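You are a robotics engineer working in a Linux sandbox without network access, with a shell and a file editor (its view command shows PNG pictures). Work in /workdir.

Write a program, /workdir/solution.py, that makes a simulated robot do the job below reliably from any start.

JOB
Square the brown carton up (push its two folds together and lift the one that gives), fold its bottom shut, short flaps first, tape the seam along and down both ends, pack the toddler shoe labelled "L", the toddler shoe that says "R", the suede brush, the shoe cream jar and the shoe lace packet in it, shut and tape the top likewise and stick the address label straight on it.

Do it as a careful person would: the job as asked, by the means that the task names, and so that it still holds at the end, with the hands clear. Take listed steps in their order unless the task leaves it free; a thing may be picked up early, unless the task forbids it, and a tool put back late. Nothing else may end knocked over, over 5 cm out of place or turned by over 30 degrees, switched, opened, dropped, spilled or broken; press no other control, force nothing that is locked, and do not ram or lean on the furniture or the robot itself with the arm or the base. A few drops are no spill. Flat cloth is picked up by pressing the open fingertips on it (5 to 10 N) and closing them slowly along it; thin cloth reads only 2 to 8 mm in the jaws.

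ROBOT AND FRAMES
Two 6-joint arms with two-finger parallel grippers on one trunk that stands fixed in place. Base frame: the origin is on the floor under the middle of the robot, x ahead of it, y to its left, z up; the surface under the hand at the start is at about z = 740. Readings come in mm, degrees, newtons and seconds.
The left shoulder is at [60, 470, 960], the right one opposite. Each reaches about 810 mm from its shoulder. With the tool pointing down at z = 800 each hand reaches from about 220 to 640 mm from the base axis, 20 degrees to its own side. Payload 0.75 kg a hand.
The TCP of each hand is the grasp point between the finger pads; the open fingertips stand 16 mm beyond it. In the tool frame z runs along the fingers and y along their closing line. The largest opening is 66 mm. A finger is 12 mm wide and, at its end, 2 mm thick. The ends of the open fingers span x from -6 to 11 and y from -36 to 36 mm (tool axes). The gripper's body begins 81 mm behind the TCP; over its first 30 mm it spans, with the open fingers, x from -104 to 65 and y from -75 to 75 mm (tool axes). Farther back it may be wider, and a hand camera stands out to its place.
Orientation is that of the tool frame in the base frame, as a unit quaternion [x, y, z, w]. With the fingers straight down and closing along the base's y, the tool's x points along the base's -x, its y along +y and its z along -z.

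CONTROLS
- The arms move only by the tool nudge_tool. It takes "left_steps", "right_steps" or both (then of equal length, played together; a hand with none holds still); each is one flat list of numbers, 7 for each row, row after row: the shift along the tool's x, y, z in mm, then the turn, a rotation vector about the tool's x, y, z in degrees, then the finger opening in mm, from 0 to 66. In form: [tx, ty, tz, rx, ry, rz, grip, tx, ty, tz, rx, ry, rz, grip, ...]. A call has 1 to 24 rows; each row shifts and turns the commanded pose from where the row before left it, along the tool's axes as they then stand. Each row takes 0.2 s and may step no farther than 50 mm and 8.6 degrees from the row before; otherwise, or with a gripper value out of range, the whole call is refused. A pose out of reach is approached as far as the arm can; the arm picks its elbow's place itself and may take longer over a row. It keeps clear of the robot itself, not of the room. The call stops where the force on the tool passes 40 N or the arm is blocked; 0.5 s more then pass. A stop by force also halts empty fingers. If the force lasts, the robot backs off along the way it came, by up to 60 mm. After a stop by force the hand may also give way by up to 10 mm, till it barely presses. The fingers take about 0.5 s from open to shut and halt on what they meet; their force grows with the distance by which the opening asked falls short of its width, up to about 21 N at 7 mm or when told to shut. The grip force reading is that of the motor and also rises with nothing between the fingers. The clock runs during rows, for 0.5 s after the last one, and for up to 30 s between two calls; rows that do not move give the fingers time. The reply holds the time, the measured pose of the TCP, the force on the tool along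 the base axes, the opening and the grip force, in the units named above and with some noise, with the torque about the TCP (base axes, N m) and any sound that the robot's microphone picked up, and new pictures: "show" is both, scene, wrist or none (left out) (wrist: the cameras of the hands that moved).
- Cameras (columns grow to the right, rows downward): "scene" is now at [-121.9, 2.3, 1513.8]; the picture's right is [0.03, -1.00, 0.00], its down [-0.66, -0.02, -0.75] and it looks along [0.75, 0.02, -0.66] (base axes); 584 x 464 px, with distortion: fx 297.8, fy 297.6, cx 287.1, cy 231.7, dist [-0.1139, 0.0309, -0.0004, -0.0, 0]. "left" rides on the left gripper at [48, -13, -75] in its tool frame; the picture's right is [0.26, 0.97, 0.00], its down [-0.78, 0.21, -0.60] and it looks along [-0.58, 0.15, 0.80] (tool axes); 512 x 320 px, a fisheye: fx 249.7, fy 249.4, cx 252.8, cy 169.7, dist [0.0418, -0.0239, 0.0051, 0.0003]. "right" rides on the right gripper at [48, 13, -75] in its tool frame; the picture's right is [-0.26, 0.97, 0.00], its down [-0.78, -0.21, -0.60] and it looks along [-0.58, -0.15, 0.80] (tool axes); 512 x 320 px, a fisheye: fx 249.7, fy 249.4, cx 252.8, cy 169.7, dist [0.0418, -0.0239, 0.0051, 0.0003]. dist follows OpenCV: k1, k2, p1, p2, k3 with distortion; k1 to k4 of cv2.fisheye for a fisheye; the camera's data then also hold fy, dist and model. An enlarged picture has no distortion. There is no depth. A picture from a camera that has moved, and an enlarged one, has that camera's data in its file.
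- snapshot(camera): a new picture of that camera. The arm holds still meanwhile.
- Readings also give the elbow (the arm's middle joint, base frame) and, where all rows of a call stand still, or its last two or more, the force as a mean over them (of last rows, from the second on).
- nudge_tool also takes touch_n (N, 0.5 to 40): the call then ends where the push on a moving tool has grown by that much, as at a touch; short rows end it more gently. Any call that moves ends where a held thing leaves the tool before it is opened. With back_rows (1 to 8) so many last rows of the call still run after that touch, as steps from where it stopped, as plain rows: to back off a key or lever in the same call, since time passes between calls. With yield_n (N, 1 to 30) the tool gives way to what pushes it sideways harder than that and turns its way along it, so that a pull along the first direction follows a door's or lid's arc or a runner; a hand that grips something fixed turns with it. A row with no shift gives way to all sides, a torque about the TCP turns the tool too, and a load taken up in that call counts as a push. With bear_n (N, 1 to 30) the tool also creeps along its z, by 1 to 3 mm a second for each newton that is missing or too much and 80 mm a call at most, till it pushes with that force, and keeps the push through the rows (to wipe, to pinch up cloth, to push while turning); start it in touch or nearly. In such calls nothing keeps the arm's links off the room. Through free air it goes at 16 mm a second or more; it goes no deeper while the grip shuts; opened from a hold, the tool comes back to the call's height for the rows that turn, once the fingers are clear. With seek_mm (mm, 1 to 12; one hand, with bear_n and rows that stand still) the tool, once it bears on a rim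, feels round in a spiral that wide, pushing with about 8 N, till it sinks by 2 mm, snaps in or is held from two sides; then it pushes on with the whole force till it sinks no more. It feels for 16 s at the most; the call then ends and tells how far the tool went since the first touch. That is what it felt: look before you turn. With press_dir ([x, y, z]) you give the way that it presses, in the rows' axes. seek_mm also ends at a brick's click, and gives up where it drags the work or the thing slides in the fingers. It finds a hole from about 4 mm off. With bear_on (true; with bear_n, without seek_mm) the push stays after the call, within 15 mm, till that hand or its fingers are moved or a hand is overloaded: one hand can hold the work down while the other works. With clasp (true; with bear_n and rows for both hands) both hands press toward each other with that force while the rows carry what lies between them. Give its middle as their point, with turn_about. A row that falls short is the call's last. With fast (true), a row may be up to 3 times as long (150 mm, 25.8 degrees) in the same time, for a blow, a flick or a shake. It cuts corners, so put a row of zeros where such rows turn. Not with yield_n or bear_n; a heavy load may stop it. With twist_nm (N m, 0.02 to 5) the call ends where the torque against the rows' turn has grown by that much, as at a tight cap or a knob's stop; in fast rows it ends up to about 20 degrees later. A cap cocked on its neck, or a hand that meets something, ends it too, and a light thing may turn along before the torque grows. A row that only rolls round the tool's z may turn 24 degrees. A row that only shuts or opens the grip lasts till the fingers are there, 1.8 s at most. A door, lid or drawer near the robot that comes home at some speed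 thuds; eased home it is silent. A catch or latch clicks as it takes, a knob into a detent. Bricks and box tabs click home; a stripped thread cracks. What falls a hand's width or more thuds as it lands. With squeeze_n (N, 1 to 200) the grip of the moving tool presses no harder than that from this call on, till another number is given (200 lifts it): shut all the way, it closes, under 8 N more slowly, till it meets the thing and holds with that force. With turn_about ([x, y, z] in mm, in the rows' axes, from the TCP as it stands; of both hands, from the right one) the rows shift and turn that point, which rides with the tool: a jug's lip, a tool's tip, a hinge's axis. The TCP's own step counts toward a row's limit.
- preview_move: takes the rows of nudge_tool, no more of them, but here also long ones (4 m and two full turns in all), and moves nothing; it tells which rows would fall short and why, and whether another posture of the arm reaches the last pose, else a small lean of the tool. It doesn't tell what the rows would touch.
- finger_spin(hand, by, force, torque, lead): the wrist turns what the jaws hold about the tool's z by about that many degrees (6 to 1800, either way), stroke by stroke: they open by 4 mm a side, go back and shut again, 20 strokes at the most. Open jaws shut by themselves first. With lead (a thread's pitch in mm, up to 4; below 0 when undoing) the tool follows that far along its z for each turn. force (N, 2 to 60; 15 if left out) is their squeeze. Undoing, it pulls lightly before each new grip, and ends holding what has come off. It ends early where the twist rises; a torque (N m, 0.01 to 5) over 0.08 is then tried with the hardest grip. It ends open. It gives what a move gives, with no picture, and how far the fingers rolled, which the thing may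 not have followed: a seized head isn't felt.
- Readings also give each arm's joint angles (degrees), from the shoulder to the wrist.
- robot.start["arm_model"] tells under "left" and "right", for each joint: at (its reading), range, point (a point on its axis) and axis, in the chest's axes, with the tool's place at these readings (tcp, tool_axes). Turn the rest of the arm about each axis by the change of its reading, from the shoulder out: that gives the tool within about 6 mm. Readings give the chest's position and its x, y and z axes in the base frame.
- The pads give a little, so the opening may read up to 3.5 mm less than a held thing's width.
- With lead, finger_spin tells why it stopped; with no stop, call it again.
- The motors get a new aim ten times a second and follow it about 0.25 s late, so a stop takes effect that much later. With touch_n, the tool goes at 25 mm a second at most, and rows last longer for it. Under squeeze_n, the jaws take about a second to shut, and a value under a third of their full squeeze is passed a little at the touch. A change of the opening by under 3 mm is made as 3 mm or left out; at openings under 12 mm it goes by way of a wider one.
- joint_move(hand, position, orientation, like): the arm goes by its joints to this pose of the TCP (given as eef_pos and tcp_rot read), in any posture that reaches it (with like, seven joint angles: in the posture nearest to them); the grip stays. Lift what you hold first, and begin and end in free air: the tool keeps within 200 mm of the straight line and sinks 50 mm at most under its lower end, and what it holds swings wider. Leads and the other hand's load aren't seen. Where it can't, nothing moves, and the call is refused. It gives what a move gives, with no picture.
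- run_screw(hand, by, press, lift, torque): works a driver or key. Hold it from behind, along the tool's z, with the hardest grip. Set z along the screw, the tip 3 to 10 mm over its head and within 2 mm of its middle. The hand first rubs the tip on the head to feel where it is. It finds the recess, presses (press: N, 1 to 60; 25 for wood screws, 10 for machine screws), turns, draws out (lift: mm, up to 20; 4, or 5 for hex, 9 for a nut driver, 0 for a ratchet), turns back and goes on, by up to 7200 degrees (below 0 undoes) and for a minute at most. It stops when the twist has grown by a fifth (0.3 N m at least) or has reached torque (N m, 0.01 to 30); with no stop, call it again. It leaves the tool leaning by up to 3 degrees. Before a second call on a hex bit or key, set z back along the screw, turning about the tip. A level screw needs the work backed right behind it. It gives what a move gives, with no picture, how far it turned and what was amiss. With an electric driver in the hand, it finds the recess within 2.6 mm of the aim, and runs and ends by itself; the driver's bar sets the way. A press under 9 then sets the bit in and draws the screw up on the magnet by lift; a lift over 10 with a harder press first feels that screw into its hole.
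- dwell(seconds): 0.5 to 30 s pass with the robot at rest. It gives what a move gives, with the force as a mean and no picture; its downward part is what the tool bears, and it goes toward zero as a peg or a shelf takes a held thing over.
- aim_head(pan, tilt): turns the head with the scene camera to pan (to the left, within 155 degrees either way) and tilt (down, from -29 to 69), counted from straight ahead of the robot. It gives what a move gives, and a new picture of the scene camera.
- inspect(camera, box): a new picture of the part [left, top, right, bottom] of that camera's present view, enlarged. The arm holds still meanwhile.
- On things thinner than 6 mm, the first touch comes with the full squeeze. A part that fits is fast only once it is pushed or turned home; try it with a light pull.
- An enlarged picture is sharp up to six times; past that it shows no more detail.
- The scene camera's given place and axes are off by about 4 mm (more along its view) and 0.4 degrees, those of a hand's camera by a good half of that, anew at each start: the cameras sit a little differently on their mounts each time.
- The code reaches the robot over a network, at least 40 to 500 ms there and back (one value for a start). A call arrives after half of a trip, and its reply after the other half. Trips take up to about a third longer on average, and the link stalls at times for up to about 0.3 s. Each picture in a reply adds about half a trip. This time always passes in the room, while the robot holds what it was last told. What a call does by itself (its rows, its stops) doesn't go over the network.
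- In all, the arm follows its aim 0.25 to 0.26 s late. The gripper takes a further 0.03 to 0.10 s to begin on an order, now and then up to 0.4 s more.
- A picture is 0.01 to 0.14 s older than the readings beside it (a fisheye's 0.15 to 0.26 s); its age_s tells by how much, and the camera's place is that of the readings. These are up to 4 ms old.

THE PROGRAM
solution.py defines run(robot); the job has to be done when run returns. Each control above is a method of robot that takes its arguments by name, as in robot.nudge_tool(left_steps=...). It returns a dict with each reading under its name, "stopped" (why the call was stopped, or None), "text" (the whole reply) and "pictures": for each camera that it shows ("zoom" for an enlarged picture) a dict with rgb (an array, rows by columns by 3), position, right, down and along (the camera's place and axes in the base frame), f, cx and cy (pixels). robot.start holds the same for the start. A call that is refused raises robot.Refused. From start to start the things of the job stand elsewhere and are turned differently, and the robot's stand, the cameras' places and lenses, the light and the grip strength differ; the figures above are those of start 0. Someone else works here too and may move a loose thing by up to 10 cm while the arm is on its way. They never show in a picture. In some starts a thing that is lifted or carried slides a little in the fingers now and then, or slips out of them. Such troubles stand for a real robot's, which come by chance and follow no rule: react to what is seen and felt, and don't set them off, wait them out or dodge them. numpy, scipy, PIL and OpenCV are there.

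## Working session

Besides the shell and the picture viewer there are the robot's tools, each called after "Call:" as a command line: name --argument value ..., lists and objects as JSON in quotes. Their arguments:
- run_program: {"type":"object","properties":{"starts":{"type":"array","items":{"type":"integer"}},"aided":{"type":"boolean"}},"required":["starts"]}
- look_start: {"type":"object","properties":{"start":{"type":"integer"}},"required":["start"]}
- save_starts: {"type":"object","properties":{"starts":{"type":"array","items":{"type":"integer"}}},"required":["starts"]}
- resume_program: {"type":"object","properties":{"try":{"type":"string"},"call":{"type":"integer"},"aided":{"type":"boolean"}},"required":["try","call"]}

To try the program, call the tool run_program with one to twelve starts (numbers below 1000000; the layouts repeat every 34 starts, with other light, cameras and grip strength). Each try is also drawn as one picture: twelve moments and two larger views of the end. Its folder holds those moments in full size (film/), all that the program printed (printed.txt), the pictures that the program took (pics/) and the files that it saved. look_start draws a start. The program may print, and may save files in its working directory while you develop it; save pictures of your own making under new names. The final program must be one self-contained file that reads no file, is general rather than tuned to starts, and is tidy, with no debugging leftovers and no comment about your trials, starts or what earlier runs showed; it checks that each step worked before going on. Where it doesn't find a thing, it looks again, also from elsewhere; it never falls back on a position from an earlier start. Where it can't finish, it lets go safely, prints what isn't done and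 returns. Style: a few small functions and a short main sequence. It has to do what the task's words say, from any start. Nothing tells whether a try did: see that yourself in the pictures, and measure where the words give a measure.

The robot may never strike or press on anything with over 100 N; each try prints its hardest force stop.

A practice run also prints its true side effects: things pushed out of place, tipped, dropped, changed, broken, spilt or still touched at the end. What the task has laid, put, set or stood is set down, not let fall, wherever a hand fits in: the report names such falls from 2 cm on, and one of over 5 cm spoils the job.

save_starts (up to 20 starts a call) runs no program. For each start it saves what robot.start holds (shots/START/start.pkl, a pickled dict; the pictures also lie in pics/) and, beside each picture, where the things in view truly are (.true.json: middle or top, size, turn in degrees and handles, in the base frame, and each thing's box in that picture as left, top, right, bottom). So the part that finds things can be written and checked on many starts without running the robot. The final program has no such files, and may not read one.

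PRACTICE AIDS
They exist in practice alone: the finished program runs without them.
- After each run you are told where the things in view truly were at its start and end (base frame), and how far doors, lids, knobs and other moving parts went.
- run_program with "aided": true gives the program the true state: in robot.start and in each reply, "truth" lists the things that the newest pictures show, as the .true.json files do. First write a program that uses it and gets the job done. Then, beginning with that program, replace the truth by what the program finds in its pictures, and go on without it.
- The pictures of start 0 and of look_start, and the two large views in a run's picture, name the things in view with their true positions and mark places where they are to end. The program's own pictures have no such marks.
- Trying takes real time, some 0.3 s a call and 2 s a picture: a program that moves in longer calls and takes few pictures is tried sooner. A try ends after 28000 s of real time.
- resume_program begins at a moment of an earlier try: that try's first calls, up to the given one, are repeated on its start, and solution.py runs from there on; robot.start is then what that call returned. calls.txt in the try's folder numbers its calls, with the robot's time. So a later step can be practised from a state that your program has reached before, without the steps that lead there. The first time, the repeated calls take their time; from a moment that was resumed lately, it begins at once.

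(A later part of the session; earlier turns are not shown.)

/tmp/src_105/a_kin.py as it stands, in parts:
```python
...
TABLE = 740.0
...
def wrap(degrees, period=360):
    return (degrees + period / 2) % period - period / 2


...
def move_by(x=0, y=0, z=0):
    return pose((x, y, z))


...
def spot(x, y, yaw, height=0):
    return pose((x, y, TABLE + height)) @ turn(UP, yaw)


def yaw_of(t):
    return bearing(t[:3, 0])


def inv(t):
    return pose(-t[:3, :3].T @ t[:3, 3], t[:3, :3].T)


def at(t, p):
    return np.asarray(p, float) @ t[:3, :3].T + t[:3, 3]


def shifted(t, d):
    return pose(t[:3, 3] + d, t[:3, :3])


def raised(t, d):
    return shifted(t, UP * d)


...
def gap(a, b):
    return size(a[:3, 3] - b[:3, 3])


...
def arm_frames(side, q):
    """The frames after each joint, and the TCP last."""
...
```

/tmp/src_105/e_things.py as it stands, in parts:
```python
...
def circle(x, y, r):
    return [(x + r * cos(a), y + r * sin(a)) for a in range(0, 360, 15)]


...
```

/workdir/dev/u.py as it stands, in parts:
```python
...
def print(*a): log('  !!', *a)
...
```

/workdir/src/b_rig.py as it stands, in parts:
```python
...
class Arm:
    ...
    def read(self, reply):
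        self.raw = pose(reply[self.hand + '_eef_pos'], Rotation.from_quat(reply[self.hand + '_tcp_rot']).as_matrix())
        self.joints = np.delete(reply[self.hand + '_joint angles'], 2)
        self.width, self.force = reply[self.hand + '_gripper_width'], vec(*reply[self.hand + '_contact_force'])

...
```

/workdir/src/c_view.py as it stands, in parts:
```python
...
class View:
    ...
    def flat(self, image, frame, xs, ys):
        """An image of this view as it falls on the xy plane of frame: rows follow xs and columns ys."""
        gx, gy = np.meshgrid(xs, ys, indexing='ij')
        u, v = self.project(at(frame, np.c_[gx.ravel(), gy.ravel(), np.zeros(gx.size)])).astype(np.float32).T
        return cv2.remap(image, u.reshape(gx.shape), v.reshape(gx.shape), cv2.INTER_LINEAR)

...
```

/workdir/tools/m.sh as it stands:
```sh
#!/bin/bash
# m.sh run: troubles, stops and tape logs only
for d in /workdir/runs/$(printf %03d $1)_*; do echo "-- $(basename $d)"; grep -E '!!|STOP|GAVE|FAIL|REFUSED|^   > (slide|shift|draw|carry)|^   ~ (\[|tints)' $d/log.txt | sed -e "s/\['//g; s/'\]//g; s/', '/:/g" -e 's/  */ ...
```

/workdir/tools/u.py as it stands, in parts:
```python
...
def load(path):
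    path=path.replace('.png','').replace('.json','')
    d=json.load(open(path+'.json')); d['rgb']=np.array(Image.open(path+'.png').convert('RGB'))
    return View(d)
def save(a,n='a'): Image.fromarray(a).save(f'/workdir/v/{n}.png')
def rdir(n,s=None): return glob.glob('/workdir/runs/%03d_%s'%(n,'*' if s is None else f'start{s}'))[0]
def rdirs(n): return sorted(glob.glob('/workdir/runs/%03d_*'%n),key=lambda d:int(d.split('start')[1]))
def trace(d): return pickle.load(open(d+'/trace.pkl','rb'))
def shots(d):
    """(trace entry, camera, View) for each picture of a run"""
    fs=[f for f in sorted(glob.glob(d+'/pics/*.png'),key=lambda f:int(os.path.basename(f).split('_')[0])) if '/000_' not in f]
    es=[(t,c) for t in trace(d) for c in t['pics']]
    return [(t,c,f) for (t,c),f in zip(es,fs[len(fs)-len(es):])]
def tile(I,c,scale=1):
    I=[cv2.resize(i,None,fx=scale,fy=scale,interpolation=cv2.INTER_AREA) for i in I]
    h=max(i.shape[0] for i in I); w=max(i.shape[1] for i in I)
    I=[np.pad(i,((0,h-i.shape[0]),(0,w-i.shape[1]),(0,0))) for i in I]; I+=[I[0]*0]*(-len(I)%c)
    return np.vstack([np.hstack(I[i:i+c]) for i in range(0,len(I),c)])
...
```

Call:
run_program --starts '[1044,1019,144,1056]' --aided true

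```text
start 1044: the program ran to its end; ended at 544 s after 273 calls; force stops 0; side effects: none; picture: runs/111_start1044/film.png
truly, at the start (base frame, mm): brown carton middle [409.0, 71.0, 742.0], turned -98.0 degrees; toddler shoe middle [394.0, 437.0, 762.0], turned 9.0 degrees; brown carton inside top [365.0, 77.0, 828.0], turned -98.0 degrees; toddler shoe middle [393.0, 271.0, 762.0], turned -8.0 degrees; suede brush middle [624.0, 122.0, 754.0], turned 85.0 degrees; shoe cream jar middle [644.0, 299.0, 759.0], turned 54.0 degrees; shoe lace packet middle [512.0, 348.0, 751.0], turned -65.0 degrees; address label middle [567.0, -492.0, 815.0], turned -66.0 degrees; brown carton back wall middle [385.0, -97.0, 752.0], turned to 178.0 degrees (shut 90.0, open 0.0); brown carton back bottom flap middle [292.0, -84.0, 752.0], turned to 0.0 degrees (shut 90.0, open 0.0); brown carton back top flap middle [478.0, -110.0, 752.0], turned to 0.0 degrees (shut 90.0, open 0.0); brown carton front bottom flap middle [316.0, 84.0, 742.0], turned to 0.0 degrees (shut 90.0, open 0.0); brown carton left wall middle [414.0, 106.0, 749.0], turned to 2.0 degrees (shut 90.0, open 0.0); brown carton left bottom flap middle [325.0, 119.0, 749.0], turned to 0.0 degrees (shut 90.0, open 0.0); brown carton front top flap middle [502.0, 58.0, 742.0], turned to 0.0 degrees (shut 90.0, open 0.0); brown carton left top flap middle [503.0, 93.0, 749.0], turned to 0.0 degrees (shut 90.0, open 0.0)
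truly, at the end (base frame, mm): brown carton middle [359.0, -96.0, 876.0], turned -22.0 degrees; toddler shoe middle [394.0, 437.0, 762.0], turned 9.0 degrees; brown carton inside top [392.0, -16.0, 921.0], turned -22.0 degrees; toddler shoe middle [393.0, 271.0, 762.0], turned -8.0 degrees; suede brush middle [624.0, 122.0, 754.0], turned 85.0 degrees; shoe cream jar middle [644.0, 299.0, 759.0], turned 54.0 degrees; shoe lace packet middle [512.0, 348.0, 751.0], turned -65.0 degrees; address label middle [567.0, -492.0, 815.0], turned -66.0 degrees; brown carton right bottom flap middle [468.0, -45.0, 923.0], turned to 89.9 degrees (shut 90.0, open 0.0); brown carton right wall middle [508.0, -63.0, 876.0], turned to 87.7 degrees (shut 90.0, open 0.0); brown carton front bottom flap middle [375.0, -56.0, 927.0], turned to 90.2 degrees (shut 90.0, open 0.0); brown carton back bottom flap middle [414.0, 22.0, 927.0], turned to 90.2 degrees (shut 90.0, open 0.0); brown carton right top flap middle [508.0, -63.0, 787.0], turned to -0.0 degrees (shut 90.0, open 0.0); brown carton back wall middle [431.0, 62.0, 876.0], turned to 92.3 degrees (shut 90.0, open 0.0); brown carton left bottom flap middle [321.0, 11.0, 923.0], turned to 89.9 degrees (shut 90.0, open 0.0); brown carton front top flap middle [359.0, -96.0, 783.0], turned to -0.3 degrees (shut 90.0, open 0.0)
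truly, parts that move: brown carton back wall turns from 90 (shut) to 0 (open) degrees: 178 at the start, 88.8 to 178 on the way, 92.3 at the end; brown carton back bottom flap turns from 90 (shut) to 0 (open) degrees: 0 at the start, -2.5 to 90.2 on the way, 90.2 at the end; brown carton back top flap turns from 90 (shut) to 0 (open) degrees: 0 at the start, -0.6 to 2.8 on the way, 0.9 at the end; brown carton front bottom flap turns from 90 (shut) to 0 (open) degrees: 0 at the start, -2.3 to 90.3 on the way, 90.2 at the end; brown carton left wall turns from 90 (shut) to 0 (open) degrees: 2 at the start, 2 to 91.2 on the way, 87.7 at the end; brown carton left bottom flap turns from 90 (shut) to 0 (open) degrees: 0 at the start, 0 to 118.2 on the way, 89.9 at the end; brown carton front top flap turns from 90 (shut) to 0 (open) degrees: 0 at the start, -3.1 to 3.6 on the way, -0.3 at the end; brown carton left top flap turns from 90 (shut) to 0 (open) degrees: 0 at the start, 0 to 0 on the way, 0 at the end

start 1019: the program ran to its end; ended at 707 s after 345 calls; force stops 0; side effects: none; picture: runs/111_start1019/film.png
truly, at the start (base frame, mm): brown carton middle [441.0, 100.0, 742.0], turned -90.0 degrees; toddler shoe middle [371.0, 385.0, 762.0], turned 0.0 degrees; brown carton inside top [396.0, 100.0, 828.0], turned -90.0 degrees; toddler shoe middle [371.0, 295.0, 762.0], turned 0.0 degrees; suede brush middle [554.0, 350.0, 754.0], turned -65.0 degrees; shoe cream jar middle [624.0, 152.0, 759.0], turned 173.0 degrees; shoe lace packet middle [670.0, 313.0, 751.0], turned 178.0 degrees; address label middle [511.0, -450.0, 815.0], turned -90.0 degrees; brown carton left wall middle [441.0, 135.0, 749.0], turned to 2.0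 degrees (shut 90.0, open 0.0); brown carton left bottom flap middle [351.0, 135.0, 749.0], turned to 0.0 degrees (shut 90.0, open 0.0); brown carton back bottom flap middle [347.0, -70.0, 752.0], turned to 0.0 degrees (shut 90.0, open 0.0); brown carton left top flap middle [531.0, 135.0, 749.0], turned to 0.0 degrees (shut 90.0, open 0.0); brown carton front bottom flap middle [347.0, 100.0, 742.0], turned to 0.0 degrees (shut 90.0, open 0.0); brown carton back wall middle [441.0, -70.0, 752.0], turned to 178.0 degrees (shut 90.0, open 0.0); brown carton front top flap middle [535.0, 100.0, 742.0], turned to 0.0 degrees (shut 90.0, open 0.0); brown carton back top flap middle [535.0, -70.0, 752.0], turned to 0.0 degrees (shut 90.0, open 0.0)
truly, at the end (base frame, mm): brown carton middle [364.0, -100.0, 876.0], turned -22.0 degrees; toddler shoe middle [431.0, 376.0, 762.0], turned 3.0 degrees; brown carton inside top [397.0, -20.0, 921.0], turned -22.0 degrees; toddler shoe middle [371.0, 295.0, 762.0], turned 0.0 degrees; suede brush middle [554.0, 350.0, 754.0], turned -65.0 degrees; shoe cream jar middle [624.0, 152.0, 759.0], turned 173.0 degrees; shoe lace packet middle [670.0, 313.0, 751.0], turned 178.0 degrees; address label middle [511.0, -450.0, 815.0], turned -90.0 degrees; brown carton right bottom flap middle [473.0, -50.0, 923.0], turned to 90.0 degrees (shut 90.0, open 0.0); brown carton right wall middle [513.0, -67.0, 876.0], turned to 87.7 degrees (shut 90.0, open 0.0); brown carton front bottom flap middle [380.0, -60.0, 927.0], turned to 90.2 degrees (shut 90.0, open 0.0); brown carton back bottom flap middle [419.0, 18.0, 927.0], turned to 90.3 degrees (shut 90.0, open 0.0); brown carton right top flap middle [513.0, -68.0, 787.0], turned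 to -0.0 degrees (shut 90.0, open 0.0); brown carton back wall middle [436.0, 58.0, 876.0], turned to 92.3 degrees (shut 90.0, open 0.0); brown carton left bottom flap middle [326.0, 7.0, 923.0], turned to 90.0 degrees (shut 90.0, open 0.0); brown carton front top flap middle [364.0, -100.0, 783.0], turned to 0.4 degrees (shut 90.0, open 0.0)
truly, parts that move: brown carton left wall turns from 90 (shut) to 0 (open) degrees: 2 at the start, 2 to 92.1 on the way, 87.7 at the end; brown carton left bottom flap turns from 90 (shut) to 0 (open) degrees: 0 at the start, 0 to 120 on the way, 90 at the end; brown carton back bottom flap turns from 90 (shut) to 0 (open) degrees: 0 at the start, -2.5 to 90.3 on the way, 90.3 at the end; brown carton left top flap turns from 90 (shut) to 0 (open) degrees: 0 at the start, 0 to 0 on the way, 0 at the end; brown carton front bottom flap turns from 90 (shut) to 0 (open) degrees: 0 at the start, -1.8 to 90.3 on the way, 90.2 at the end; brown carton back wall turns from 90 (shut) to 0 (open) degrees: 178 at the start, 87.9 to 178 on the way, 92.3 at the end; brown carton front top flap turns from 90 (shut) to 0 (open) degrees: 0 at the start, -2.1 to 2.9 on the way, 0.4 at the end; brown carton back top flap turns from 90 (shut) to 0 (open) degrees: 0 at the start, -0.9 to 1.7 on the way, 0.3 at the end

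start 144: the program ran to its end; ended at 360 s after 191 calls; force stops 0; side effects: none; picture: runs/111_start144/film.png
truly, at the start (base frame, mm): brown carton middle [491.0, 150.0, 742.0], turned -90.0 degrees; toddler shoe middle [421.0, 435.0, 762.0], turned 0.0 degrees; brown carton inside top [446.0, 150.0, 828.0], turned -90.0 degrees; toddler shoe middle [421.0, 345.0, 762.0], turned 0.0 degrees; suede brush middle [459.0, 537.0, 754.0], turned -103.0 degrees; shoe cream jar middle [709.0, 463.0, 759.0], turned 49.0 degrees; shoe lace packet middle [643.0, 372.0, 751.0], turned 168.0 degrees; address label middle [561.0, -400.0, 815.0], turned -90.0 degrees; brown carton back bottom flap middle [397.0, -20.0, 752.0], turned to 0.0 degrees (shut 90.0, open 0.0); brown carton front bottom flap middle [397.0, 150.0, 742.0], turned to 0.0 degrees (shut 90.0, open 0.0); brown carton left bottom flap middle [401.0, 185.0, 749.0], turned to 0.0 degrees (shut 90.0, open 0.0); brown carton back wall middle [491.0, -20.0, 752.0], turned to 178.0 degrees (shut 90.0, open 0.0); brown carton left wall middle [491.0, 185.0, 749.0], turned to 2.0 degrees (shut 90.0, open 0.0); brown carton back top flap middle [585.0, -20.0, 752.0], turned to 0.0 degrees (shut 90.0, open 0.0); brown carton front top flap middle [585.0, 150.0, 742.0], turned to 0.0 degrees (shut 90.0, open 0.0); brown carton left top flap middle [581.0, 185.0, 749.0], turned to 0.0 degrees (shut 90.0, open 0.0)
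truly, at the end (base frame, mm): brown carton middle [322.0, -84.0, 876.0], turned -29.0 degrees; toddler shoe middle [421.0, 435.0, 762.0], turned 0.0 degrees; brown carton inside top [364.0, -8.0, 921.0], turned -29.0 degrees; toddler shoe middle [421.0, 345.0, 762.0], turned 0.0 degrees; suede brush middle [459.0, 537.0, 754.0], turned -103.0 degrees; shoe cream jar middle [709.0, 463.0, 759.0], turned 49.0 degrees; shoe lace packet middle [643.0, 372.0, 751.0], turned 168.0 degrees; address label middle [561.0, -400.0, 815.0], turned -90.0 degrees; brown carton right bottom flap middle [436.0, -47.0, 923.0], turned to 90.0 degrees (shut 90.0, open 0.0); brown carton right wall middle [473.0, -69.0, 876.0], turned to 87.7 degrees (shut 90.0, open 0.0); brown carton front bottom flap middle [343.0, -46.0, 927.0], turned to 90.2 degrees (shut 90.0, open 0.0); brown carton back bottom flap middle [391.0, 27.0, 927.0], turned to 90.3 degrees (shut 90.0, open 0.0); brown carton right top flap middle [473.0, -69.0, 787.0], turned to -0.0 degrees (shut 90.0, open 0.0); brown carton back wall middle [412.0, 65.0, 876.0], turned to 92.3 degrees (shut 90.0, open 0.0); red tape gun middle [504.0, -249.0, 769.0], turned 5.0 degrees; brown carton left bottom flap middle [297.0, 27.0, 923.0], turned to 90.0 degrees (shut 90.0, open 0.0)
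truly, parts that move: brown carton back bottom flap turns from 90 (shut) to 0 (open) degrees: 0 at the start, -2.5 to 90.3 on the way, 90.3 at the end; brown carton front bottom flap turns from 90 (shut) to 0 (open) degrees: 0 at the start, -1.9 to 90.3 on the way, 90.2 at the end; brown carton left bottom flap turns from 90 (shut) to 0 (open) degrees: 0 at the start, 0 to 118.1 on the way, 90 at the end; brown carton back wall turns from 90 (shut) to 0 (open) degrees: 178 at the start, 88.1 to 178 on the way, 92.3 at the end; brown carton left wall turns from 90 (shut) to 0 (open) degrees: 2 at the start, 2 to 91.9 on the way, 87.7 at the end; brown carton back top flap turns from 90 (shut) to 0 (open) degrees: 0 at the start, 0 to 3 on the way, 1.9 at the end; brown carton front top flap turns from 90 (shut) to 0 (open) degrees: 0 at the start, -2.6 to 3.7 on the way, 0.6 at the end; brown carton left top flap turns from 90 (shut) to 0 (open) degrees: 0 at the start, 0 to 0 on the way, 0 at the end

start 1056: the program ran to its end; ended at 726 s after 357 calls; force stops 0; side effects: none; picture: runs/111_start1056/film.png
truly, at the start (base frame, mm): brown carton middle [345.0, 90.0, 742.0], turned -76.0 degrees; toddler shoe middle [372.0, 405.0, 762.0], turned -15.0 degrees; brown carton inside top [302.0, 79.0, 828.0], turned -76.0 degrees; toddler shoe middle [340.0, 291.0, 762.0], turned -21.0 degrees; suede brush middle [561.0, 193.0, 754.0], turned 132.0 degrees; shoe cream jar middle [507.0, 426.0, 759.0], turned 123.0 degrees; shoe lace packet middle [598.0, 303.0, 751.0], turned 82.0 degrees; address label middle [431.0, -477.0, 815.0], turned -77.0 degrees; brown carton back bottom flap middle [294.0, -97.0, 752.0], turned to 0.0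 degrees (shut 90.0, open 0.0); brown carton back wall middle [385.0, -76.0, 752.0], turned to 178.0 degrees (shut 90.0, open 0.0); brown carton front bottom flap middle [254.0, 68.0, 742.0], turned to 0.0 degrees (shut 90.0, open 0.0); brown carton left bottom flap middle [250.0, 103.0, 749.0], turned to 0.0 degrees (shut 90.0, open 0.0); brown carton left wall middle [337.0, 124.0, 749.0], turned to 2.0 degrees (shut 90.0, open 0.0); brown carton back top flap middle [476.0, -54.0, 752.0], turned to 0.0 degrees (shut 90.0, open 0.0); brown carton left top flap middle [425.0, 145.0, 749.0], turned to 0.0 degrees (shut 90.0, open 0.0); brown carton front top flap middle [437.0, 112.0, 742.0], turned to 0.0 degrees (shut 90.0, open 0.0)
truly, at the end (base frame, mm): brown carton middle [365.0, -102.0, 876.0], turned -23.0 degrees; toddler shoe middle [372.0, 405.0, 762.0], turned -15.0 degrees; brown carton inside top [398.0, -22.0, 921.0], turned -23.0 degrees; toddler shoe middle [340.0, 291.0, 762.0], turned -21.0 degrees; suede brush middle [561.0, 193.0, 754.0], turned 132.0 degrees; shoe cream jar middle [507.0, 426.0, 759.0], turned 123.0 degrees; shoe lace packet middle [598.0, 303.0, 751.0], turned 82.0 degrees; address label middle [431.0, -477.0, 815.0], turned -77.0 degrees; brown carton right bottom flap middle [475.0, -52.0, 923.0], turned to 90.0 degrees (shut 90.0, open 0.0); brown carton right wall middle [514.0, -70.0, 876.0], turned to 87.7 degrees (shut 90.0, open 0.0); brown carton front bottom flap middle [382.0, -62.0, 927.0], turned to 90.2 degrees (shut 90.0, open 0.0); brown carton back bottom flap middle [421.0, 16.0, 927.0], turned to 90.2 degrees (shut 90.0, open 0.0); brown carton right top flap middle [514.0, -70.0, 787.0], turned to 0.0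 degrees (shut 90.0, open 0.0); brown carton back wall middle [438.0, 55.0, 876.0], turned to 92.3 degrees (shut 90.0, open 0.0); brown carton left bottom flap middle [328.0, 5.0, 923.0], turned to 90.0 degrees (shut 90.0, open 0.0); brown carton front top flap middle [365.0, -102.0, 783.0], turned to 0.5 degrees (shut 90.0, open 0.0)
truly, parts that move: brown carton back bottom flap turns from 90 (shut) to 0 (open) degrees: 0 at the start, -2.5 to 90.3 on the way, 90.2 at the end; brown carton back wall turns from 90 (shut) to 0 (open) degrees: 178 at the start, 84.9 to 178 on the way, 92.3 at the end; brown carton front bottom flap turns from 90 (shut) to 0 (open) degrees: 0 at the start, -1.9 to 90.3 on the way, 90.2 at the end; brown carton left bottom flap turns from 90 (shut) to 0 (open) degrees: 0 at the start, 0 to 116.2 on the way, 90 at the end; brown carton left wall turns from 90 (shut) to 0 (open) degrees: 2 at the start, 2 to 95.1 on the way, 87.7 at the end; brown carton back top flap turns from 90 (shut) to 0 (open) degrees: 0 at the start, -0.7 to 3.7 on the way, 0.1 at the end; brown carton left top flap turns from 90 (shut) to 0 (open) degrees: 0 at the start, 0 to 0 on the way, 0 at the end; brown carton front top flap turns from 90 (shut) to 0 (open) degrees: 0 at the start, -1.2 to 4.6 on the way, 0.5 at the end
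```

```bash
cd /workdir && W=200 tools/m.sh 111; python3 /tmp/nt.py 111; cat /tmp/ne2.py
```

```text
-- 111_start1019
 ~ [1 0 2 0] | | rr(25) | | [5 0 1 1] | | rrr | rrr | | [4 1 1 0] | | r | | | S | [5 2 2 0]
 T 51 1; T 54 59; T 46 41 39 37 32 28 25 21 14 6 13 21 27; T 24 24 24 25 27 28 29 29 38 37 37 31 29;
 !! tape the bottom: a part of the seam is without tape
carry;
 ~ [-1 0 -1 0] | | rr(25) | | [3 0 -3 1] | | rrr | rrr | | [2 1 -4 0] | | r | | | S | [3 1 -2 0]
 T 50 1; T 51 55; T 48 46 44 43 39 38 35 33 29 22 16 9 8; T 25 24 22 25 26 28 30 30 37 37 37 29 28;
 !! tape the bottom: a part of the seam is without tape
carry;
 ~ [0 0 0 0] | | rr(25) | | [4 1 0 1] | | rrr | rrr | | [3 3 -2 0] | | r | | | S | [5 3 3 0]
 T 53 2; T 50 53; T 48 46 45 44 40 40 36 32 28 24 15 10 7; T 26 24 24 24 26 28 29 29 37 37 37 30 28;
-- 111_start1044
slide_flat (409 72 -8) (415 72 10);
 ~ [2 -1 0 1] | | rr(26) | | [6 0 -3 1] | | rrr | rrr | | [6 1 -1 0] | | r | | | S | [7 0 1 0]
 T 51 1; T 17 23; T 25 22 20 16 12 8 6 2 4 9 14 18 19; T 38 33 34 35 40 42 45 51 53 54 52 47 45;
 !! tape the bottom: a part of the seam is without tape
carry;
 ~ [2 -5 -5 0] | | r(25) | | [4 -1 -4 2] | | rrr | rrr | | [4 0 -4 0] | | r | r | | S | [5 0 -2 0]
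 T 52 51; T 28 30; T 36 33 32 29 23 19 18 13 9 4 2 4 8; T 42 29 29 31 32 34 39 40 46 47 54 52 53;
-- 111_start1056
slide_flat (344 89 14) (385 69 0);
 ~ [3 0 -2 0] | | rr(24) | | [7 0 -3 1] | | rrr | rrr | | [5 1 -4 0] | | r | | | S | [7 1 -2 0]
 T 39 2; T 64 68; T 49 49 47 44 41 39 37 34 32 25 20 14 9; T 30 31 33 33 36 36 40 42 42 52 46 42 44;
 !! tape the bottom: a part of the seam is without tape
carry;
 ~ [3 0 -1 0] | | rr(24) | | [6 2 -1 1] | | rrr | rrr | | [5 3 -2 0] | | r | | | S | [7 2 0 0]
 T 42 0; T 66 66; T 45 44 43 40 36 35 33 31 27 21 15 11 7; T 29 31 32 35 38 39 40 41 51 50 48 44 43;
 !! tape the bottom: a part of the seam is without tape
carry;
 ~ [2 0 0 0] | | rr(24) | | [5 2 -1 0] | | rrr | rrrr | | [4 3 -2 0] | | r | | | S | [6 2 1 0]
 T 42 1; T 67 67; T 45 46 44 42 38 36 35 33 29 23 17 12 8; T 29 31 34 34 36 40 41 42 49 49 46 45 44;
-- 111_start144
slide_flat (491 149 0) (430 129 5);
 ~ [0 -1 0 1] | | rr(26) | | [6 0 0 1] | | rrr | rrr | | [6 0 0 0] | | r(24) | (24) | (24) | S | [9 1 5 0]
 T 26 23; T 66 69; T 48 46 43 37 31 25 21 14 7 5 12 18 22; T 25 26 28 30 32 34 37 39 44 42 41 43 48;
  144 B  26 23 F20 t  6 s 115 h -18 a 75 w24.4 dq 0.98 ri | t  6 s 115 h -18 a 75 w24.4 dq 0.98    | 366 -10 61
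 1019 B   51 1 F33 t  5 s 113 h -17 a 75 w21.8 dq 0.91 ri | t  9 s 106 h -49 a 65 w21.8 dq 1.06    | 377 -26 62
 1019 B   50 1 F33 t  6 s 118 h -18 a 75 w21.8 dq 1.28 ri | t  8 s 109 h -49 a 65 w21.8 dq 1.32    | 379 -11 63
 1019 B   53 2 F33 t  7 s 114 h -17 a 75 w21.8 dq 0.81 ri | t  8 s 107 h -50 a 65 w21.9 dq 1.22    | 381 -9 63
 1044 B   51 1 F30 t  6 s 113 h -16 a 75 w21.7 dq 0.89 ri | t 10 s 105 h -49 a 65 w22.1 dq 0.99    | 368 -21 62
 1044 B  52 51 F30 t  7 s 115 h -17 a 75 w21.7 dq 0.89 ri | t  9 s 107 h -50 a 65 w22.5 dq 1.17 ri | 379 -10 64
 1056 B   39 2 F32 t  4 s 115 h -19 a 75 w21.7 dq 1.03 ri | t  7 s 105 h -53 a 65 w21.9 dq 1.01    | 365 -3 62
 1056 B   42 0 F33 t  7 s 115 h -18 a 75 w21.7 dq 0.88 ri | t 11 s 107 h -49 a 65 w22.0 dq 1.07    | 384 -14 64
 1056 B   42 1 F33 t  8 s 113 h -17 a 75 w21.7 dq 0.77 ri | t  9 s 106 h -49 a 65 w22.0 dq 0.97    | 378 -10 64
exec(open('/workdir/tools/u.py').read())
I=[]
for s in map(int,sys.argv[2:]):
    L=[(t,f) for t,c,f in shots(rdir(int(sys.argv[1]),s)) if c=='zoom' and t.get('tag')=='tape_on']
    for t,f in (L[0],L[-1]):
        v=load(f); v.pose=v.given@t['rig'][0]; C=t['carton'][1]; W=C['place']@C['attitude']
        face=W@move_by(0,123.5,LID)@turn(AHEAD,-90)
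        im=v.flat(v.rgb,face,np.arange(60,-60,-.5),np.arange(-20,80,.5)).transpose(1,0,2).copy()
        for h in (0,20,40,60): im[int((h+20)*2),:30]=(255,0,0)
        I.append(text(im,'%d %s'%(s,'B' if W[2,3]>840 else 'T')))
save(tile(I,4))
```

```bash
cd /workdir && cat > /tmp/g1.py <<'E'
exec(open('/workdir/tools/u.py').read())
I=[]
for s in (1019,1056):
    L=[(t,c,f) for t,c,f in shots(rdir(111,s)) if c=='right' and t.get('tag')=='look_closely']
    t,c,f=L[0]; v=load(f); hm,arms=t['rig']; z,sh,m,j,w=arms['right']
    err=shifted(arm_frames(-1,j+z)[-1],sh)@inv(arm_frames(-1,j)[-1]); v.pose=err@v.given@m
    G=t['places']['gun']
    for h in (58,):
        im=v.flat(v.rgb,raised(G,h),np.arange(0,180,.3),np.arange(80,-90,-.3)).transpose(1,0,2).copy()
        for x in range(0,180,20): im[:10,int(x/.3)]=(0,255,0)
        for y in range(80,-90,-20): im[int((80-y)/.3),:10]=(0,255,0)
        cv2.circle(im,(int(142/.3),int((80+51.5)/.3)),int(11/.3),(0,255,0),1)
        I.append(im)
save(tile(I,2))
E
python3 /tmp/g1.py && echo ok; cat /tmp/nt.py
```

```text
ok
"""nt.py runs: state of the near-end moves"""
exec(open('/workdir/tools/u.py').read())
import re
for run in sys.argv[1:]:
  for d in (rdirs(int(run)) if '_' not in run else [rdir(*map(int,run.split('_')))]):
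    T=trace(d); tints=re.findall(r'tints (\S+ \S+)\n',open(d+'/log.txt').read())[::2]; k=0; last=None
    for i,e in enumerate(T):
        if 'rig' in e and e.get('carton'): last=e
        if e.get('tag')=='check_hold' and ('roll_down' in T[i+1]['at']):
            z,s,m,j,w=e['rig'][1]['right']; c=e['carton'][1]; W=c['place']@c['attitude']
            hold=inv(gun_at(W,*NEAR_END[0]))@T[i+1]['aim']['right']
            out=[]
            for x in T[i+1:i+5]:
                r=x['r']; q=np.delete(r['right_joint angles'],2)
                tcp=shifted(arm_frames(-1,q+z)[-1],s)@inv(arm_frames(-1,q)[-1])@pose(r['right_eef_pos'],Rotation.from_quat(r['right_tcp_rot']).as_matrix())
                g=inv(W)@tcp@inv(hold); p=at(g,ROLLER)-(0,0,LID)
                tilt=np.degrees(np.arctan2(-g[1,0],-g[2,0]))
                out.append('t%3.0f s%4.0f h%4.0f a%3.0f w%.1f dq%5.2f %s'%(*p,tilt,r['right_gripper_width'],(q-x['q']['right'])[0],(r.get('heard') or '  ')[:2]))
            print(os.path.basename(d)[9:].rjust(5),'B' if W[2,3]>840 else 'T',tints[k].rjust(6) if k<len(tints) else '?','F%2.0f'%T[i+1]['r']['right_gripper_force'],' | '.join(out[1:3]),'| %.0f %.0f %.0f'%(W[0,3],W[1,3],yaw_of(W))); k+=1
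```

View /workdir/v/a.png

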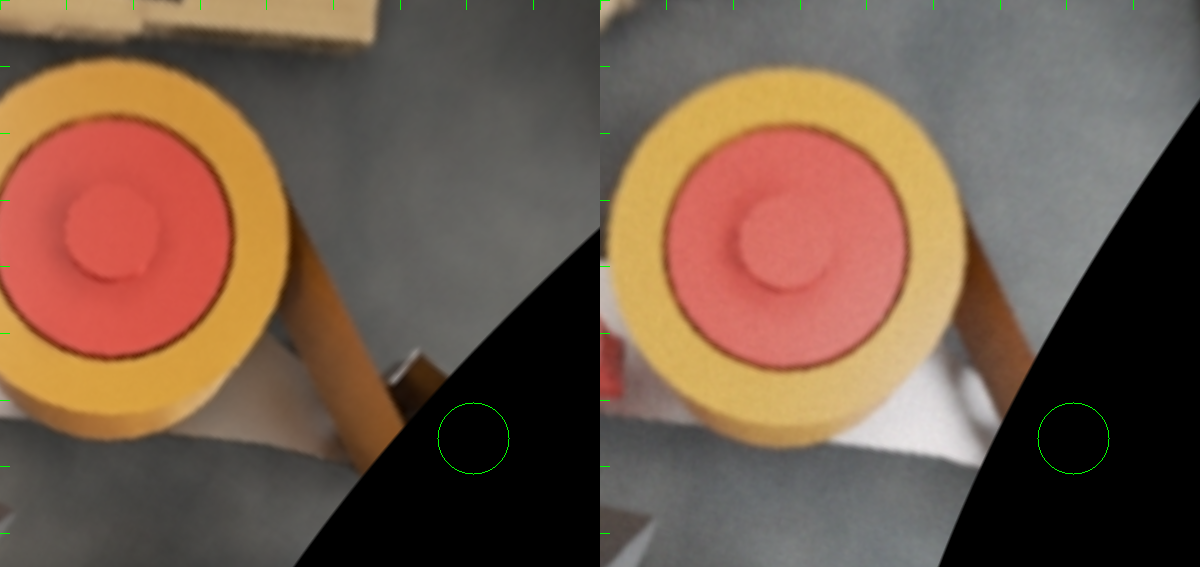

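```bash
cd /workdir && cat > /tmp/g1.py <<'E'
exec(open('/workdir/tools/u.py').read())
I=[]
for s in (1019,1056):
    S=shots(rdir(111,s))
    G=[t for t,c,f in S if c=='right' and t.get('tag')=='look_closely'][0]['places']['gun']
    t,c,f=[(t,c,f) for t,c,f in S if c=='zoom' and t.get('tag')=='look_round'][1]
    v=load(f); v.pose=v.given@t['rig'][0]
    for h in (55,):
        im=v.flat(v.rgb,raised(G,h),np.arange(0,180,.3),np.arange(80,-90,-.3)).transpose(1,0,2).copy()
        for x in range(0,180,20): im[:10,int(x/.3)]=(0,255,0)
        for y in range(80,-90,-20): im[int((80-y)/.3),:10]=(0,255,0)
        cv2.circle(im,(int(142/.3),int((80+51.5)/.3)),int(11/.3),(0,255,0),1)
        I.append(im)
save(tile(I,2))
E
python3 /tmp/g1.py && echo ok; ls runs/111_start1019 runs/111_start1019/film
```

```text
ok
runs/111_start1019:
calls.txt
film
film.png
log.txt
pics
printed.txt
solution.py
states.pkl
trace.pkl

runs/111_start1019/film:
00_0s.png
01_26s.png
02_64s.png
03_93s.png
04_123s.png
05_156s.png
06_221s.png
07_277s.png
08_344s.png
09_433s.png
10_602s.png
11_707s.png
```

View /workdir/v/a.png

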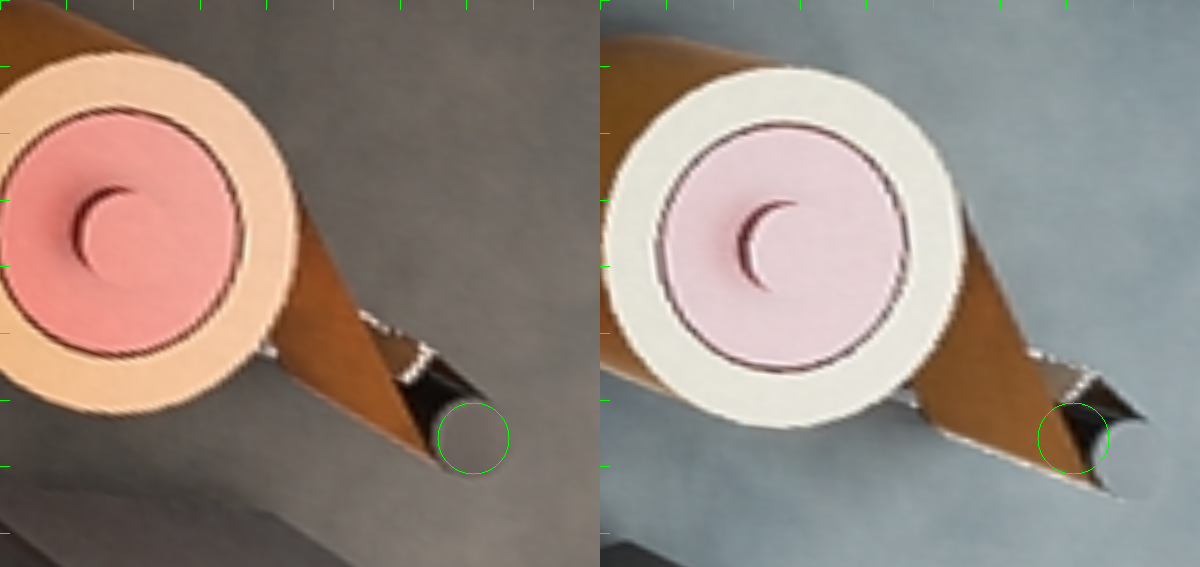

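```bash
cd /workdir && cat dev/hook.py | cut -c1-260; python3 - <<'E'
exec(open('/workdir/tools/u.py').read())
T=trace(rdir(111,1019))
for e in T:
    if e.get('tag')=='check_hold':
        print(e.keys()); print([ (t['name'],t.get('centre'),t.get('yaw')) for t in e['r'].get('truth',e.get('truth',[]))][:30]); break
E
```

```text
# ================================================================ DEV HOOK
import pickle, time, traceback, sys
np.set_printoptions(precision=1, suppress=True, linewidth=220)
T0 = time.time()
SHOW = False


def log(*a):
    with open('log.txt', 'a') as f:
        f.write(' '.join(map(str, a)) + '\n')


class Spy:
    def __init__(s, robot, calls):
        s.robot, s.start, s.Refused, s.calls, s.trace, s.last, s.seen = robot, robot.start, robot.Refused, calls, [], robot.start, robot.start.get('truth', [])

    def __getattr__(s, name):
        def f(**kw):
            if SHOW and name == 'nudge_tool' and 'show' not in kw: kw['show'] = 'scene'
            try:
                r = getattr(s.robot, name)(**kw)
            except s.Refused as e:
                log('   REFUSED', name, e); raise
            s.calls += 1; s.reply = r
            if 'left_eef_pos' in r: s.last = r
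            if r.get('truth'): s.seen = r['truth']
            fr = [x.name for x in traceback.extract_stack()[:-1] if x.name not in ('call', '<module>', 'run', 'dev_run', '<lambda>')][-4:]
            s.trace.append(dict(n=s.calls, name=name, at=fr, kw=kw if name == 'inspect' or name == 'snapshot' else None, aim={h: a.aim for h, a in G.arms.items()}, q={h: a.q for h, a in G.arms.items()},
                                r={k: v for k, v in r.items() if k not in ('pictures',)}, pics={c: {k: v for k, v in p.items() if k != 'rgb'} for c, p in (r.get('pictures') or {}).items()}))
            if r.get('stopped'): log(f'   #{s.calls} STOP', fr, r['stopped'][:150])
            return r
        return f


def truth(word, exact=False):
    return [t for t in G.robot.seen if (word == t['name'] if exact else word in t['name'])]


def say(hand, tag=''):
    a = G.arms[hand]; t = a.tcp
    log(f'  #{G.robot.calls} {tag} {hand[0]}', np.round(t[:3, 3]).astype(int), 'off', t[:3, 3] - a.aim[:3, 3], 'dq', a.joints - a.q, 'w', a.width, 'q', np.round(a.joints).astype(int))


def flaps_log(tag=''):
    def one(t):
        n = t['name'][13:].replace(' flap', '').replace('back', 'K').replace('front', 'F').replace('left', 'L').replace('right', 'R').replace(' bottom', 'b').replace(' top', 't').replace(' wall', 'w')
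        return f"{n}={t['now']:.0f}" if 'now' in t else f"{n}{[int(x) for x in t.get('centre', t.get('top'))]} y{t['yaw']:.0f} t{t.get('tilt')}"
    log('     T', tag, ' '.join(sorted(one(t) for t in truth('carton') if not (abs(t.get('now', 9)) < 1 and 'top' in t['name']))))


STATES = {}


def mark(name):
    G.call('dwell', seconds=0.5) if 'left_eef_pos' not in getattr(G.robot, 'reply', G.robot.start) else 0
    def plain(o):
        if type(o).__name__ in CLASSES: return ('__obj__', type(o).__name__, plain(o.__dict__))
        if isinstance(o, dict): return {k: plain(v) for k, v in o.items() if k not in ('robot', 'left', 'right') or isinstance(v, Arm) and 'blocks' not in o}
        if isinstance(o, list): return [plain(v) for v in o]
        if isinstance(o, np.ndarray) and o.size > 20000: return ('__zeros__', o.shape)
        return o
    STATES[name] = (G.robot.calls, pickle.dumps(plain(G.__dict__)))
    pickle.dump(STATES, open('states.pkl', 'wb'))
    log('==', name, 'call', G.robot.calls, 't', G.robot.last['time_s'], 'real %d cpu %d' % (time.time() - T0, time.process_time()))


CLASSES = ('Arm', 'View', 'Carton', 'Flat')


def revive(o):
    if isinstance(o, tuple) and o and isinstance(o[0], str) and o[0] == '__obj__':
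        x = object.__new__(globals()[o[1]]); x.__dict__.update(revive(o[2])); return x
    if isinstance(o, tuple) and o and isinstance(o[0], str) and o[0] == '__zeros__': return np.zeros(o[1], np.uint8)
    return {k: revive(v) for k, v in o.items()} if isinstance(o, dict) else o


real_run = globals().get('run')


def run(robot):
    global G
    G = Rig(Spy(robot, STATE[0] if STATE else 0))
    if STATE:
        G.__dict__.update(revive(pickle.loads(STATE[1]))); G.left, G.right = G.arms.values()
    try:
        dev_main(G)
    except Exception as e:
        log('FAIL', repr(e), [(f.name, f.lineno) for f in traceback.extract_tb(e.__traceback__)][1:])
    finally:
        try: mark('end')
        finally: pickle.dump(G.robot.trace, open('trace.pkl', 'wb'))
dict_keys(['n', 'name', 'at', 'kw', 'aim', 'q', 'r', 'pics', 'tag', 'rig', 'carton', 'places', 'step', 'tcp'])
[('brown carton', [334.0, -102.0, 876.0], -28.0), ('toddler shoe', [431.0, 376.0, 762.0], 3.0), ('brown carton inside', None, -28.0), ('toddler shoe', [371.0, 295.0, 762.0], 0.0), ('suede brush', [554.0, 350.0, 754.0], -65.0), ('shoe cream jar', [624.0, 152.0, 759.0], 173.0), ('shoe lace packet', [670.0, 313.0, 751.0], 178.0), ('address label', [511.0, -450.0, 815.0], -90.0), ('brown carton left bottom flap', [308.0, 9.0, 923.0], None), ('brown carton front bottom flap', [354.0, -64.0, 927.0], None), ('brown carton back bottom flap', [401.0, 10.0, 927.0], None), ('red tape gun', [530.0, -145.0, 1112.0], 10.0), ('brown carton left wall', [271.0, 31.0, 876.0], None), ('brown carton right bottom flap', [448.0, -63.0, 923.0], None), ('brown carton back wall', [422.0, 48.0, 876.0], None), ('brown carton left top flap', [271.0, 31.0, 786.0], None)]
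```

```bash
cd /workdir && cat > /tmp/lat.py <<'E'
"""true gun centre in the true carton frame at each hold check vs believed; true carton pose vs believed"""
exec(open('/workdir/tools/u.py').read())
for run in sys.argv[1:]:
  for d in (rdirs(int(run)) if '_' not in run else [rdir(*map(int,run.split('_')))]):
    T=trace(d); out=[]
    for i,e in enumerate(T):
        if e.get('tag')=='check_hold' and e['r'].get('truth'):
            tr={t['name']:t for t in e['r']['truth']}; c=e['carton'][1]; W=c['place']@c['attitude']
            if 'brown carton' not in tr or 'red tape gun' not in tr: continue
            b=tr['brown carton']; P=spot(*b['centre'][:2],yaw_of(W)+wrap(b['yaw']+90-yaw_of(W),180),W[2,3]-TABLE)
            P=min((P@move_by(x) for x in (86.7,-86.7)),key=lambda p:gap(p,W)); D=inv(W)@P
            g=at(inv(P),tr['red tape gun']['centre']); gb=at(inv(W),tr['red tape gun']['centre'])
            nr=at(D,(0,123.5,0)); fr=at(D,(0,-123.5,0))
            k=e['at'][-3] if len(e['at'])>2 else ''
            out.append('%s box n%3.0f f%3.0f s%3.0f gun%4.0f'%(k[:4],nr[0],fr[0],D[1,3],g[0]))
            if k.startswith('bring'): print(os.path.basename(d)[9:].rjust(5),'B' if W[2,3]>840 else 'T',' | '.join(out[:-1]),'|',out[-1][5:-8]); out=[]
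E
python3 /tmp/lat.py 111 109
```

```text
(no output)
```

```bash
cd /workdir && python3 - <<'E'
exec(open('/workdir/tools/u.py').read())
T=trace(rdir(111,1019))
for e in T:
    if e.get('tag')=='check_hold':
        print(e['at'],[t for t in e['r']['truth'] if t['name'] in('red tape gun','brown carton')])
E
```

```text
['dev_hold', 'check_hold', 'dev_f', 'snap'] [{'name': 'brown carton', 'centre': [334.0, -102.0, 876.0], 'size': [240.0, 101.0, 4.0], 'yaw': -28.0, 'tilt': 90, 'foot_top_z': [826.0, 927.0]}, {'name': 'red tape gun', 'centre': [530.0, -145.0, 1112.0], 'size': [307.0, 125.0, 58.0], 'yaw': 10.0, 'tilt': 94, 'foot_top_z': [952.0, 1271.0], 'handles': [[505.0, -139.0, 1203.0]]}]
['dev_hold', 'check_hold', 'dev_f', 'snap'] [{'name': 'brown carton', 'centre': [334.0, -102.0, 876.0], 'size': [240.0, 101.0, 4.0], 'yaw': -28.0, 'tilt': 90, 'foot_top_z': [826.0, 927.0]}, {'name': 'red tape gun', 'centre': [529.0, -109.0, 1096.0], 'size': [307.0, 125.0, 58.0], 'yaw': -20.0, 'tilt': 91, 'foot_top_z': [938.0, 1255.0], 'handles': [[507.0, -99.0, 1188.0]]}]
['dev_hold', 'check_hold', 'dev_f', 'snap'] [{'name': 'brown carton', 'centre': [334.0, -102.0, 876.0], 'size': [240.0, 101.0, 4.0], 'yaw': -28.0, 'tilt': 90, 'foot_top_z': [826.0, 927.0]}, {'name': 'red tape gun', 'centre': [176.0, 75.0, 1070.0], 'size': [307.0, 125.0, 58.0], 'yaw': -28.0, 'tilt': 90, 'foot_top_z': [922.0, 1219.0], 'handles': [[104.0, 112.0, 1120.0]]}]
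['dev_hold', 'check_hold', 'dev_f', 'snap'] [{'name': 'brown carton', 'centre': [360.0, -118.0, 876.0], 'size': [240.0, 101.0, 4.0], 'yaw': -24.0, 'tilt': 90, 'foot_top_z': [826.0, 927.0]}, {'name': 'red tape gun', 'centre': [441.0, -302.0, 903.0], 'size': [307.0, 125.0, 58.0], 'yaw': 2.0, 'tilt': 57, 'foot_top_z': [757.0, 1048.0], 'handles': [[391.0, -321.0, 981.0]]}]
['dev_hold', 'check_hold', 'dev_f', 'snap'] [{'name': 'brown carton', 'centre': [338.0, -89.0, 876.0], 'size': [240.0, 101.0, 4.0], 'yaw': -27.0, 'tilt': 90, 'foot_top_z': [826.0, 927.0]}, {'name': 'red tape gun', 'centre': [533.0, -128.0, 1114.0], 'size': [307.0, 125.0, 58.0], 'yaw': -19.0, 'tilt': 91, 'foot_top_z': [955.0, 1272.0], 'handles': [[510.0, -118.0, 1206.0]]}]
['dev_hold', 'check_hold', 'dev_f', 'snap'] [{'name': 'brown carton', 'centre': [332.0, -85.0, 876.0], 'size': [240.0, 101.0, 4.0], 'yaw': -27.0, 'tilt': 90, 'foot_top_z': [826.0, 927.0]}, {'name': 'red tape gun', 'centre': [533.0, -91.0, 1098.0], 'size': [307.0, 125.0, 58.0], 'yaw': -39.0, 'tilt': 89, 'foot_top_z': [940.0, 1257.0], 'handles': [[512.0, -79.0, 1190.0]]}]
['dev_hold', 'check_hold', 'dev_f', 'snap'] [{'name': 'brown carton', 'centre': [333.0, -84.0, 876.0], 'size': [240.0, 101.0, 4.0], 'yaw': -27.0, 'tilt': 90, 'foot_top_z': [826.0, 927.0]}, {'name': 'red tape gun', 'centre': [176.0, 86.0, 1069.0], 'size': [307.0, 125.0, 58.0], 'yaw': -26.0, 'tilt': 90, 'foot_top_z': [920.0, 1219.0], 'handles': [[103.0, 121.0, 1119.0]]}]
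['dev_hold', 'check_hold', 'dev_f', 'snap'] [{'name': 'brown carton', 'centre': [362.0, -102.0, 876.0], 'size': [240.0, 101.0, 4.0], 'yaw': -22.0, 'tilt': 90, 'foot_top_z': [826.0, 927.0]}, {'name': 'red tape gun', 'centre': [444.0, -300.0, 902.0], 'size': [307.0, 125.0, 58.0], 'yaw': 2.0, 'tilt': 58, 'foot_top_z': [755.0, 1049.0], 'handles': [[396.0, -319.0, 982.0]]}]
['dev_hold', 'check_hold', 'dev_f', 'snap'] [{'name': 'brown carton', 'centre': [339.0, -86.0, 876.0], 'size': [240.0, 101.0, 4.0], 'yaw': -27.0, 'tilt': 90, 'foot_top_z': [826.0, 927.0]}, {'name': 'red tape gun', 'centre': [535.0, -126.0, 1113.0], 'size': [307.0, 125.0, 58.0], 'yaw': -10.0, 'tilt': 91, 'foot_top_z': [954.0, 1272.0], 'handles': [[512.0, -117.0, 1205.0]]}]
['dev_hold', 'check_hold', 'dev_f', 'snap'] [{'name': 'brown carton', 'centre': [339.0, -86.0, 876.0], 'size': [240.0, 101.0, 4.0], 'yaw': -27.0, 'tilt': 90, 'foot_top_z': [826.0, 927.0]}, {'name': 'red tape gun', 'centre': [533.0, -88.0, 1100.0], 'size': [307.0, 125.0, 58.0], 'yaw': -23.0, 'tilt': 90, 'foot_top_z': [942.0, 1258.0], 'handles': [[511.0, -78.0, 1192.0]]}]
['dev_hold', 'check_hold', 'dev_f', 'snap'] [{'name': 'brown carton', 'centre': [340.0, -85.0, 876.0], 'size': [240.0, 101.0, 4.0], 'yaw': -27.0, 'tilt': 90, 'foot_top_z': [826.0, 927.0]}, {'name': 'red tape gun', 'centre': [176.0, 88.0, 1069.0], 'size': [307.0, 125.0, 58.0], 'yaw': -27.0, 'tilt': 90, 'foot_top_z': [920.0, 1218.0], 'handles': [[104.0, 124.0, 1119.0]]}]
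['dev_hold', 'check_hold', 'dev_f', 'snap'] [{'name': 'brown carton', 'centre': [364.0, -100.0, 876.0], 'size': [240.0, 101.0, 4.0], 'yaw': -22.0, 'tilt': 90, 'foot_top_z': [826.0, 927.0]}, {'name': 'red tape gun', 'centre': [441.0, -301.0, 903.0], 'size': [307.0, 125.0, 58.0], 'yaw': 4.0, 'tilt': 61, 'foot_top_z': [754.0, 1052.0], 'handles': [[398.0, -322.0, 985.0]]}]
```

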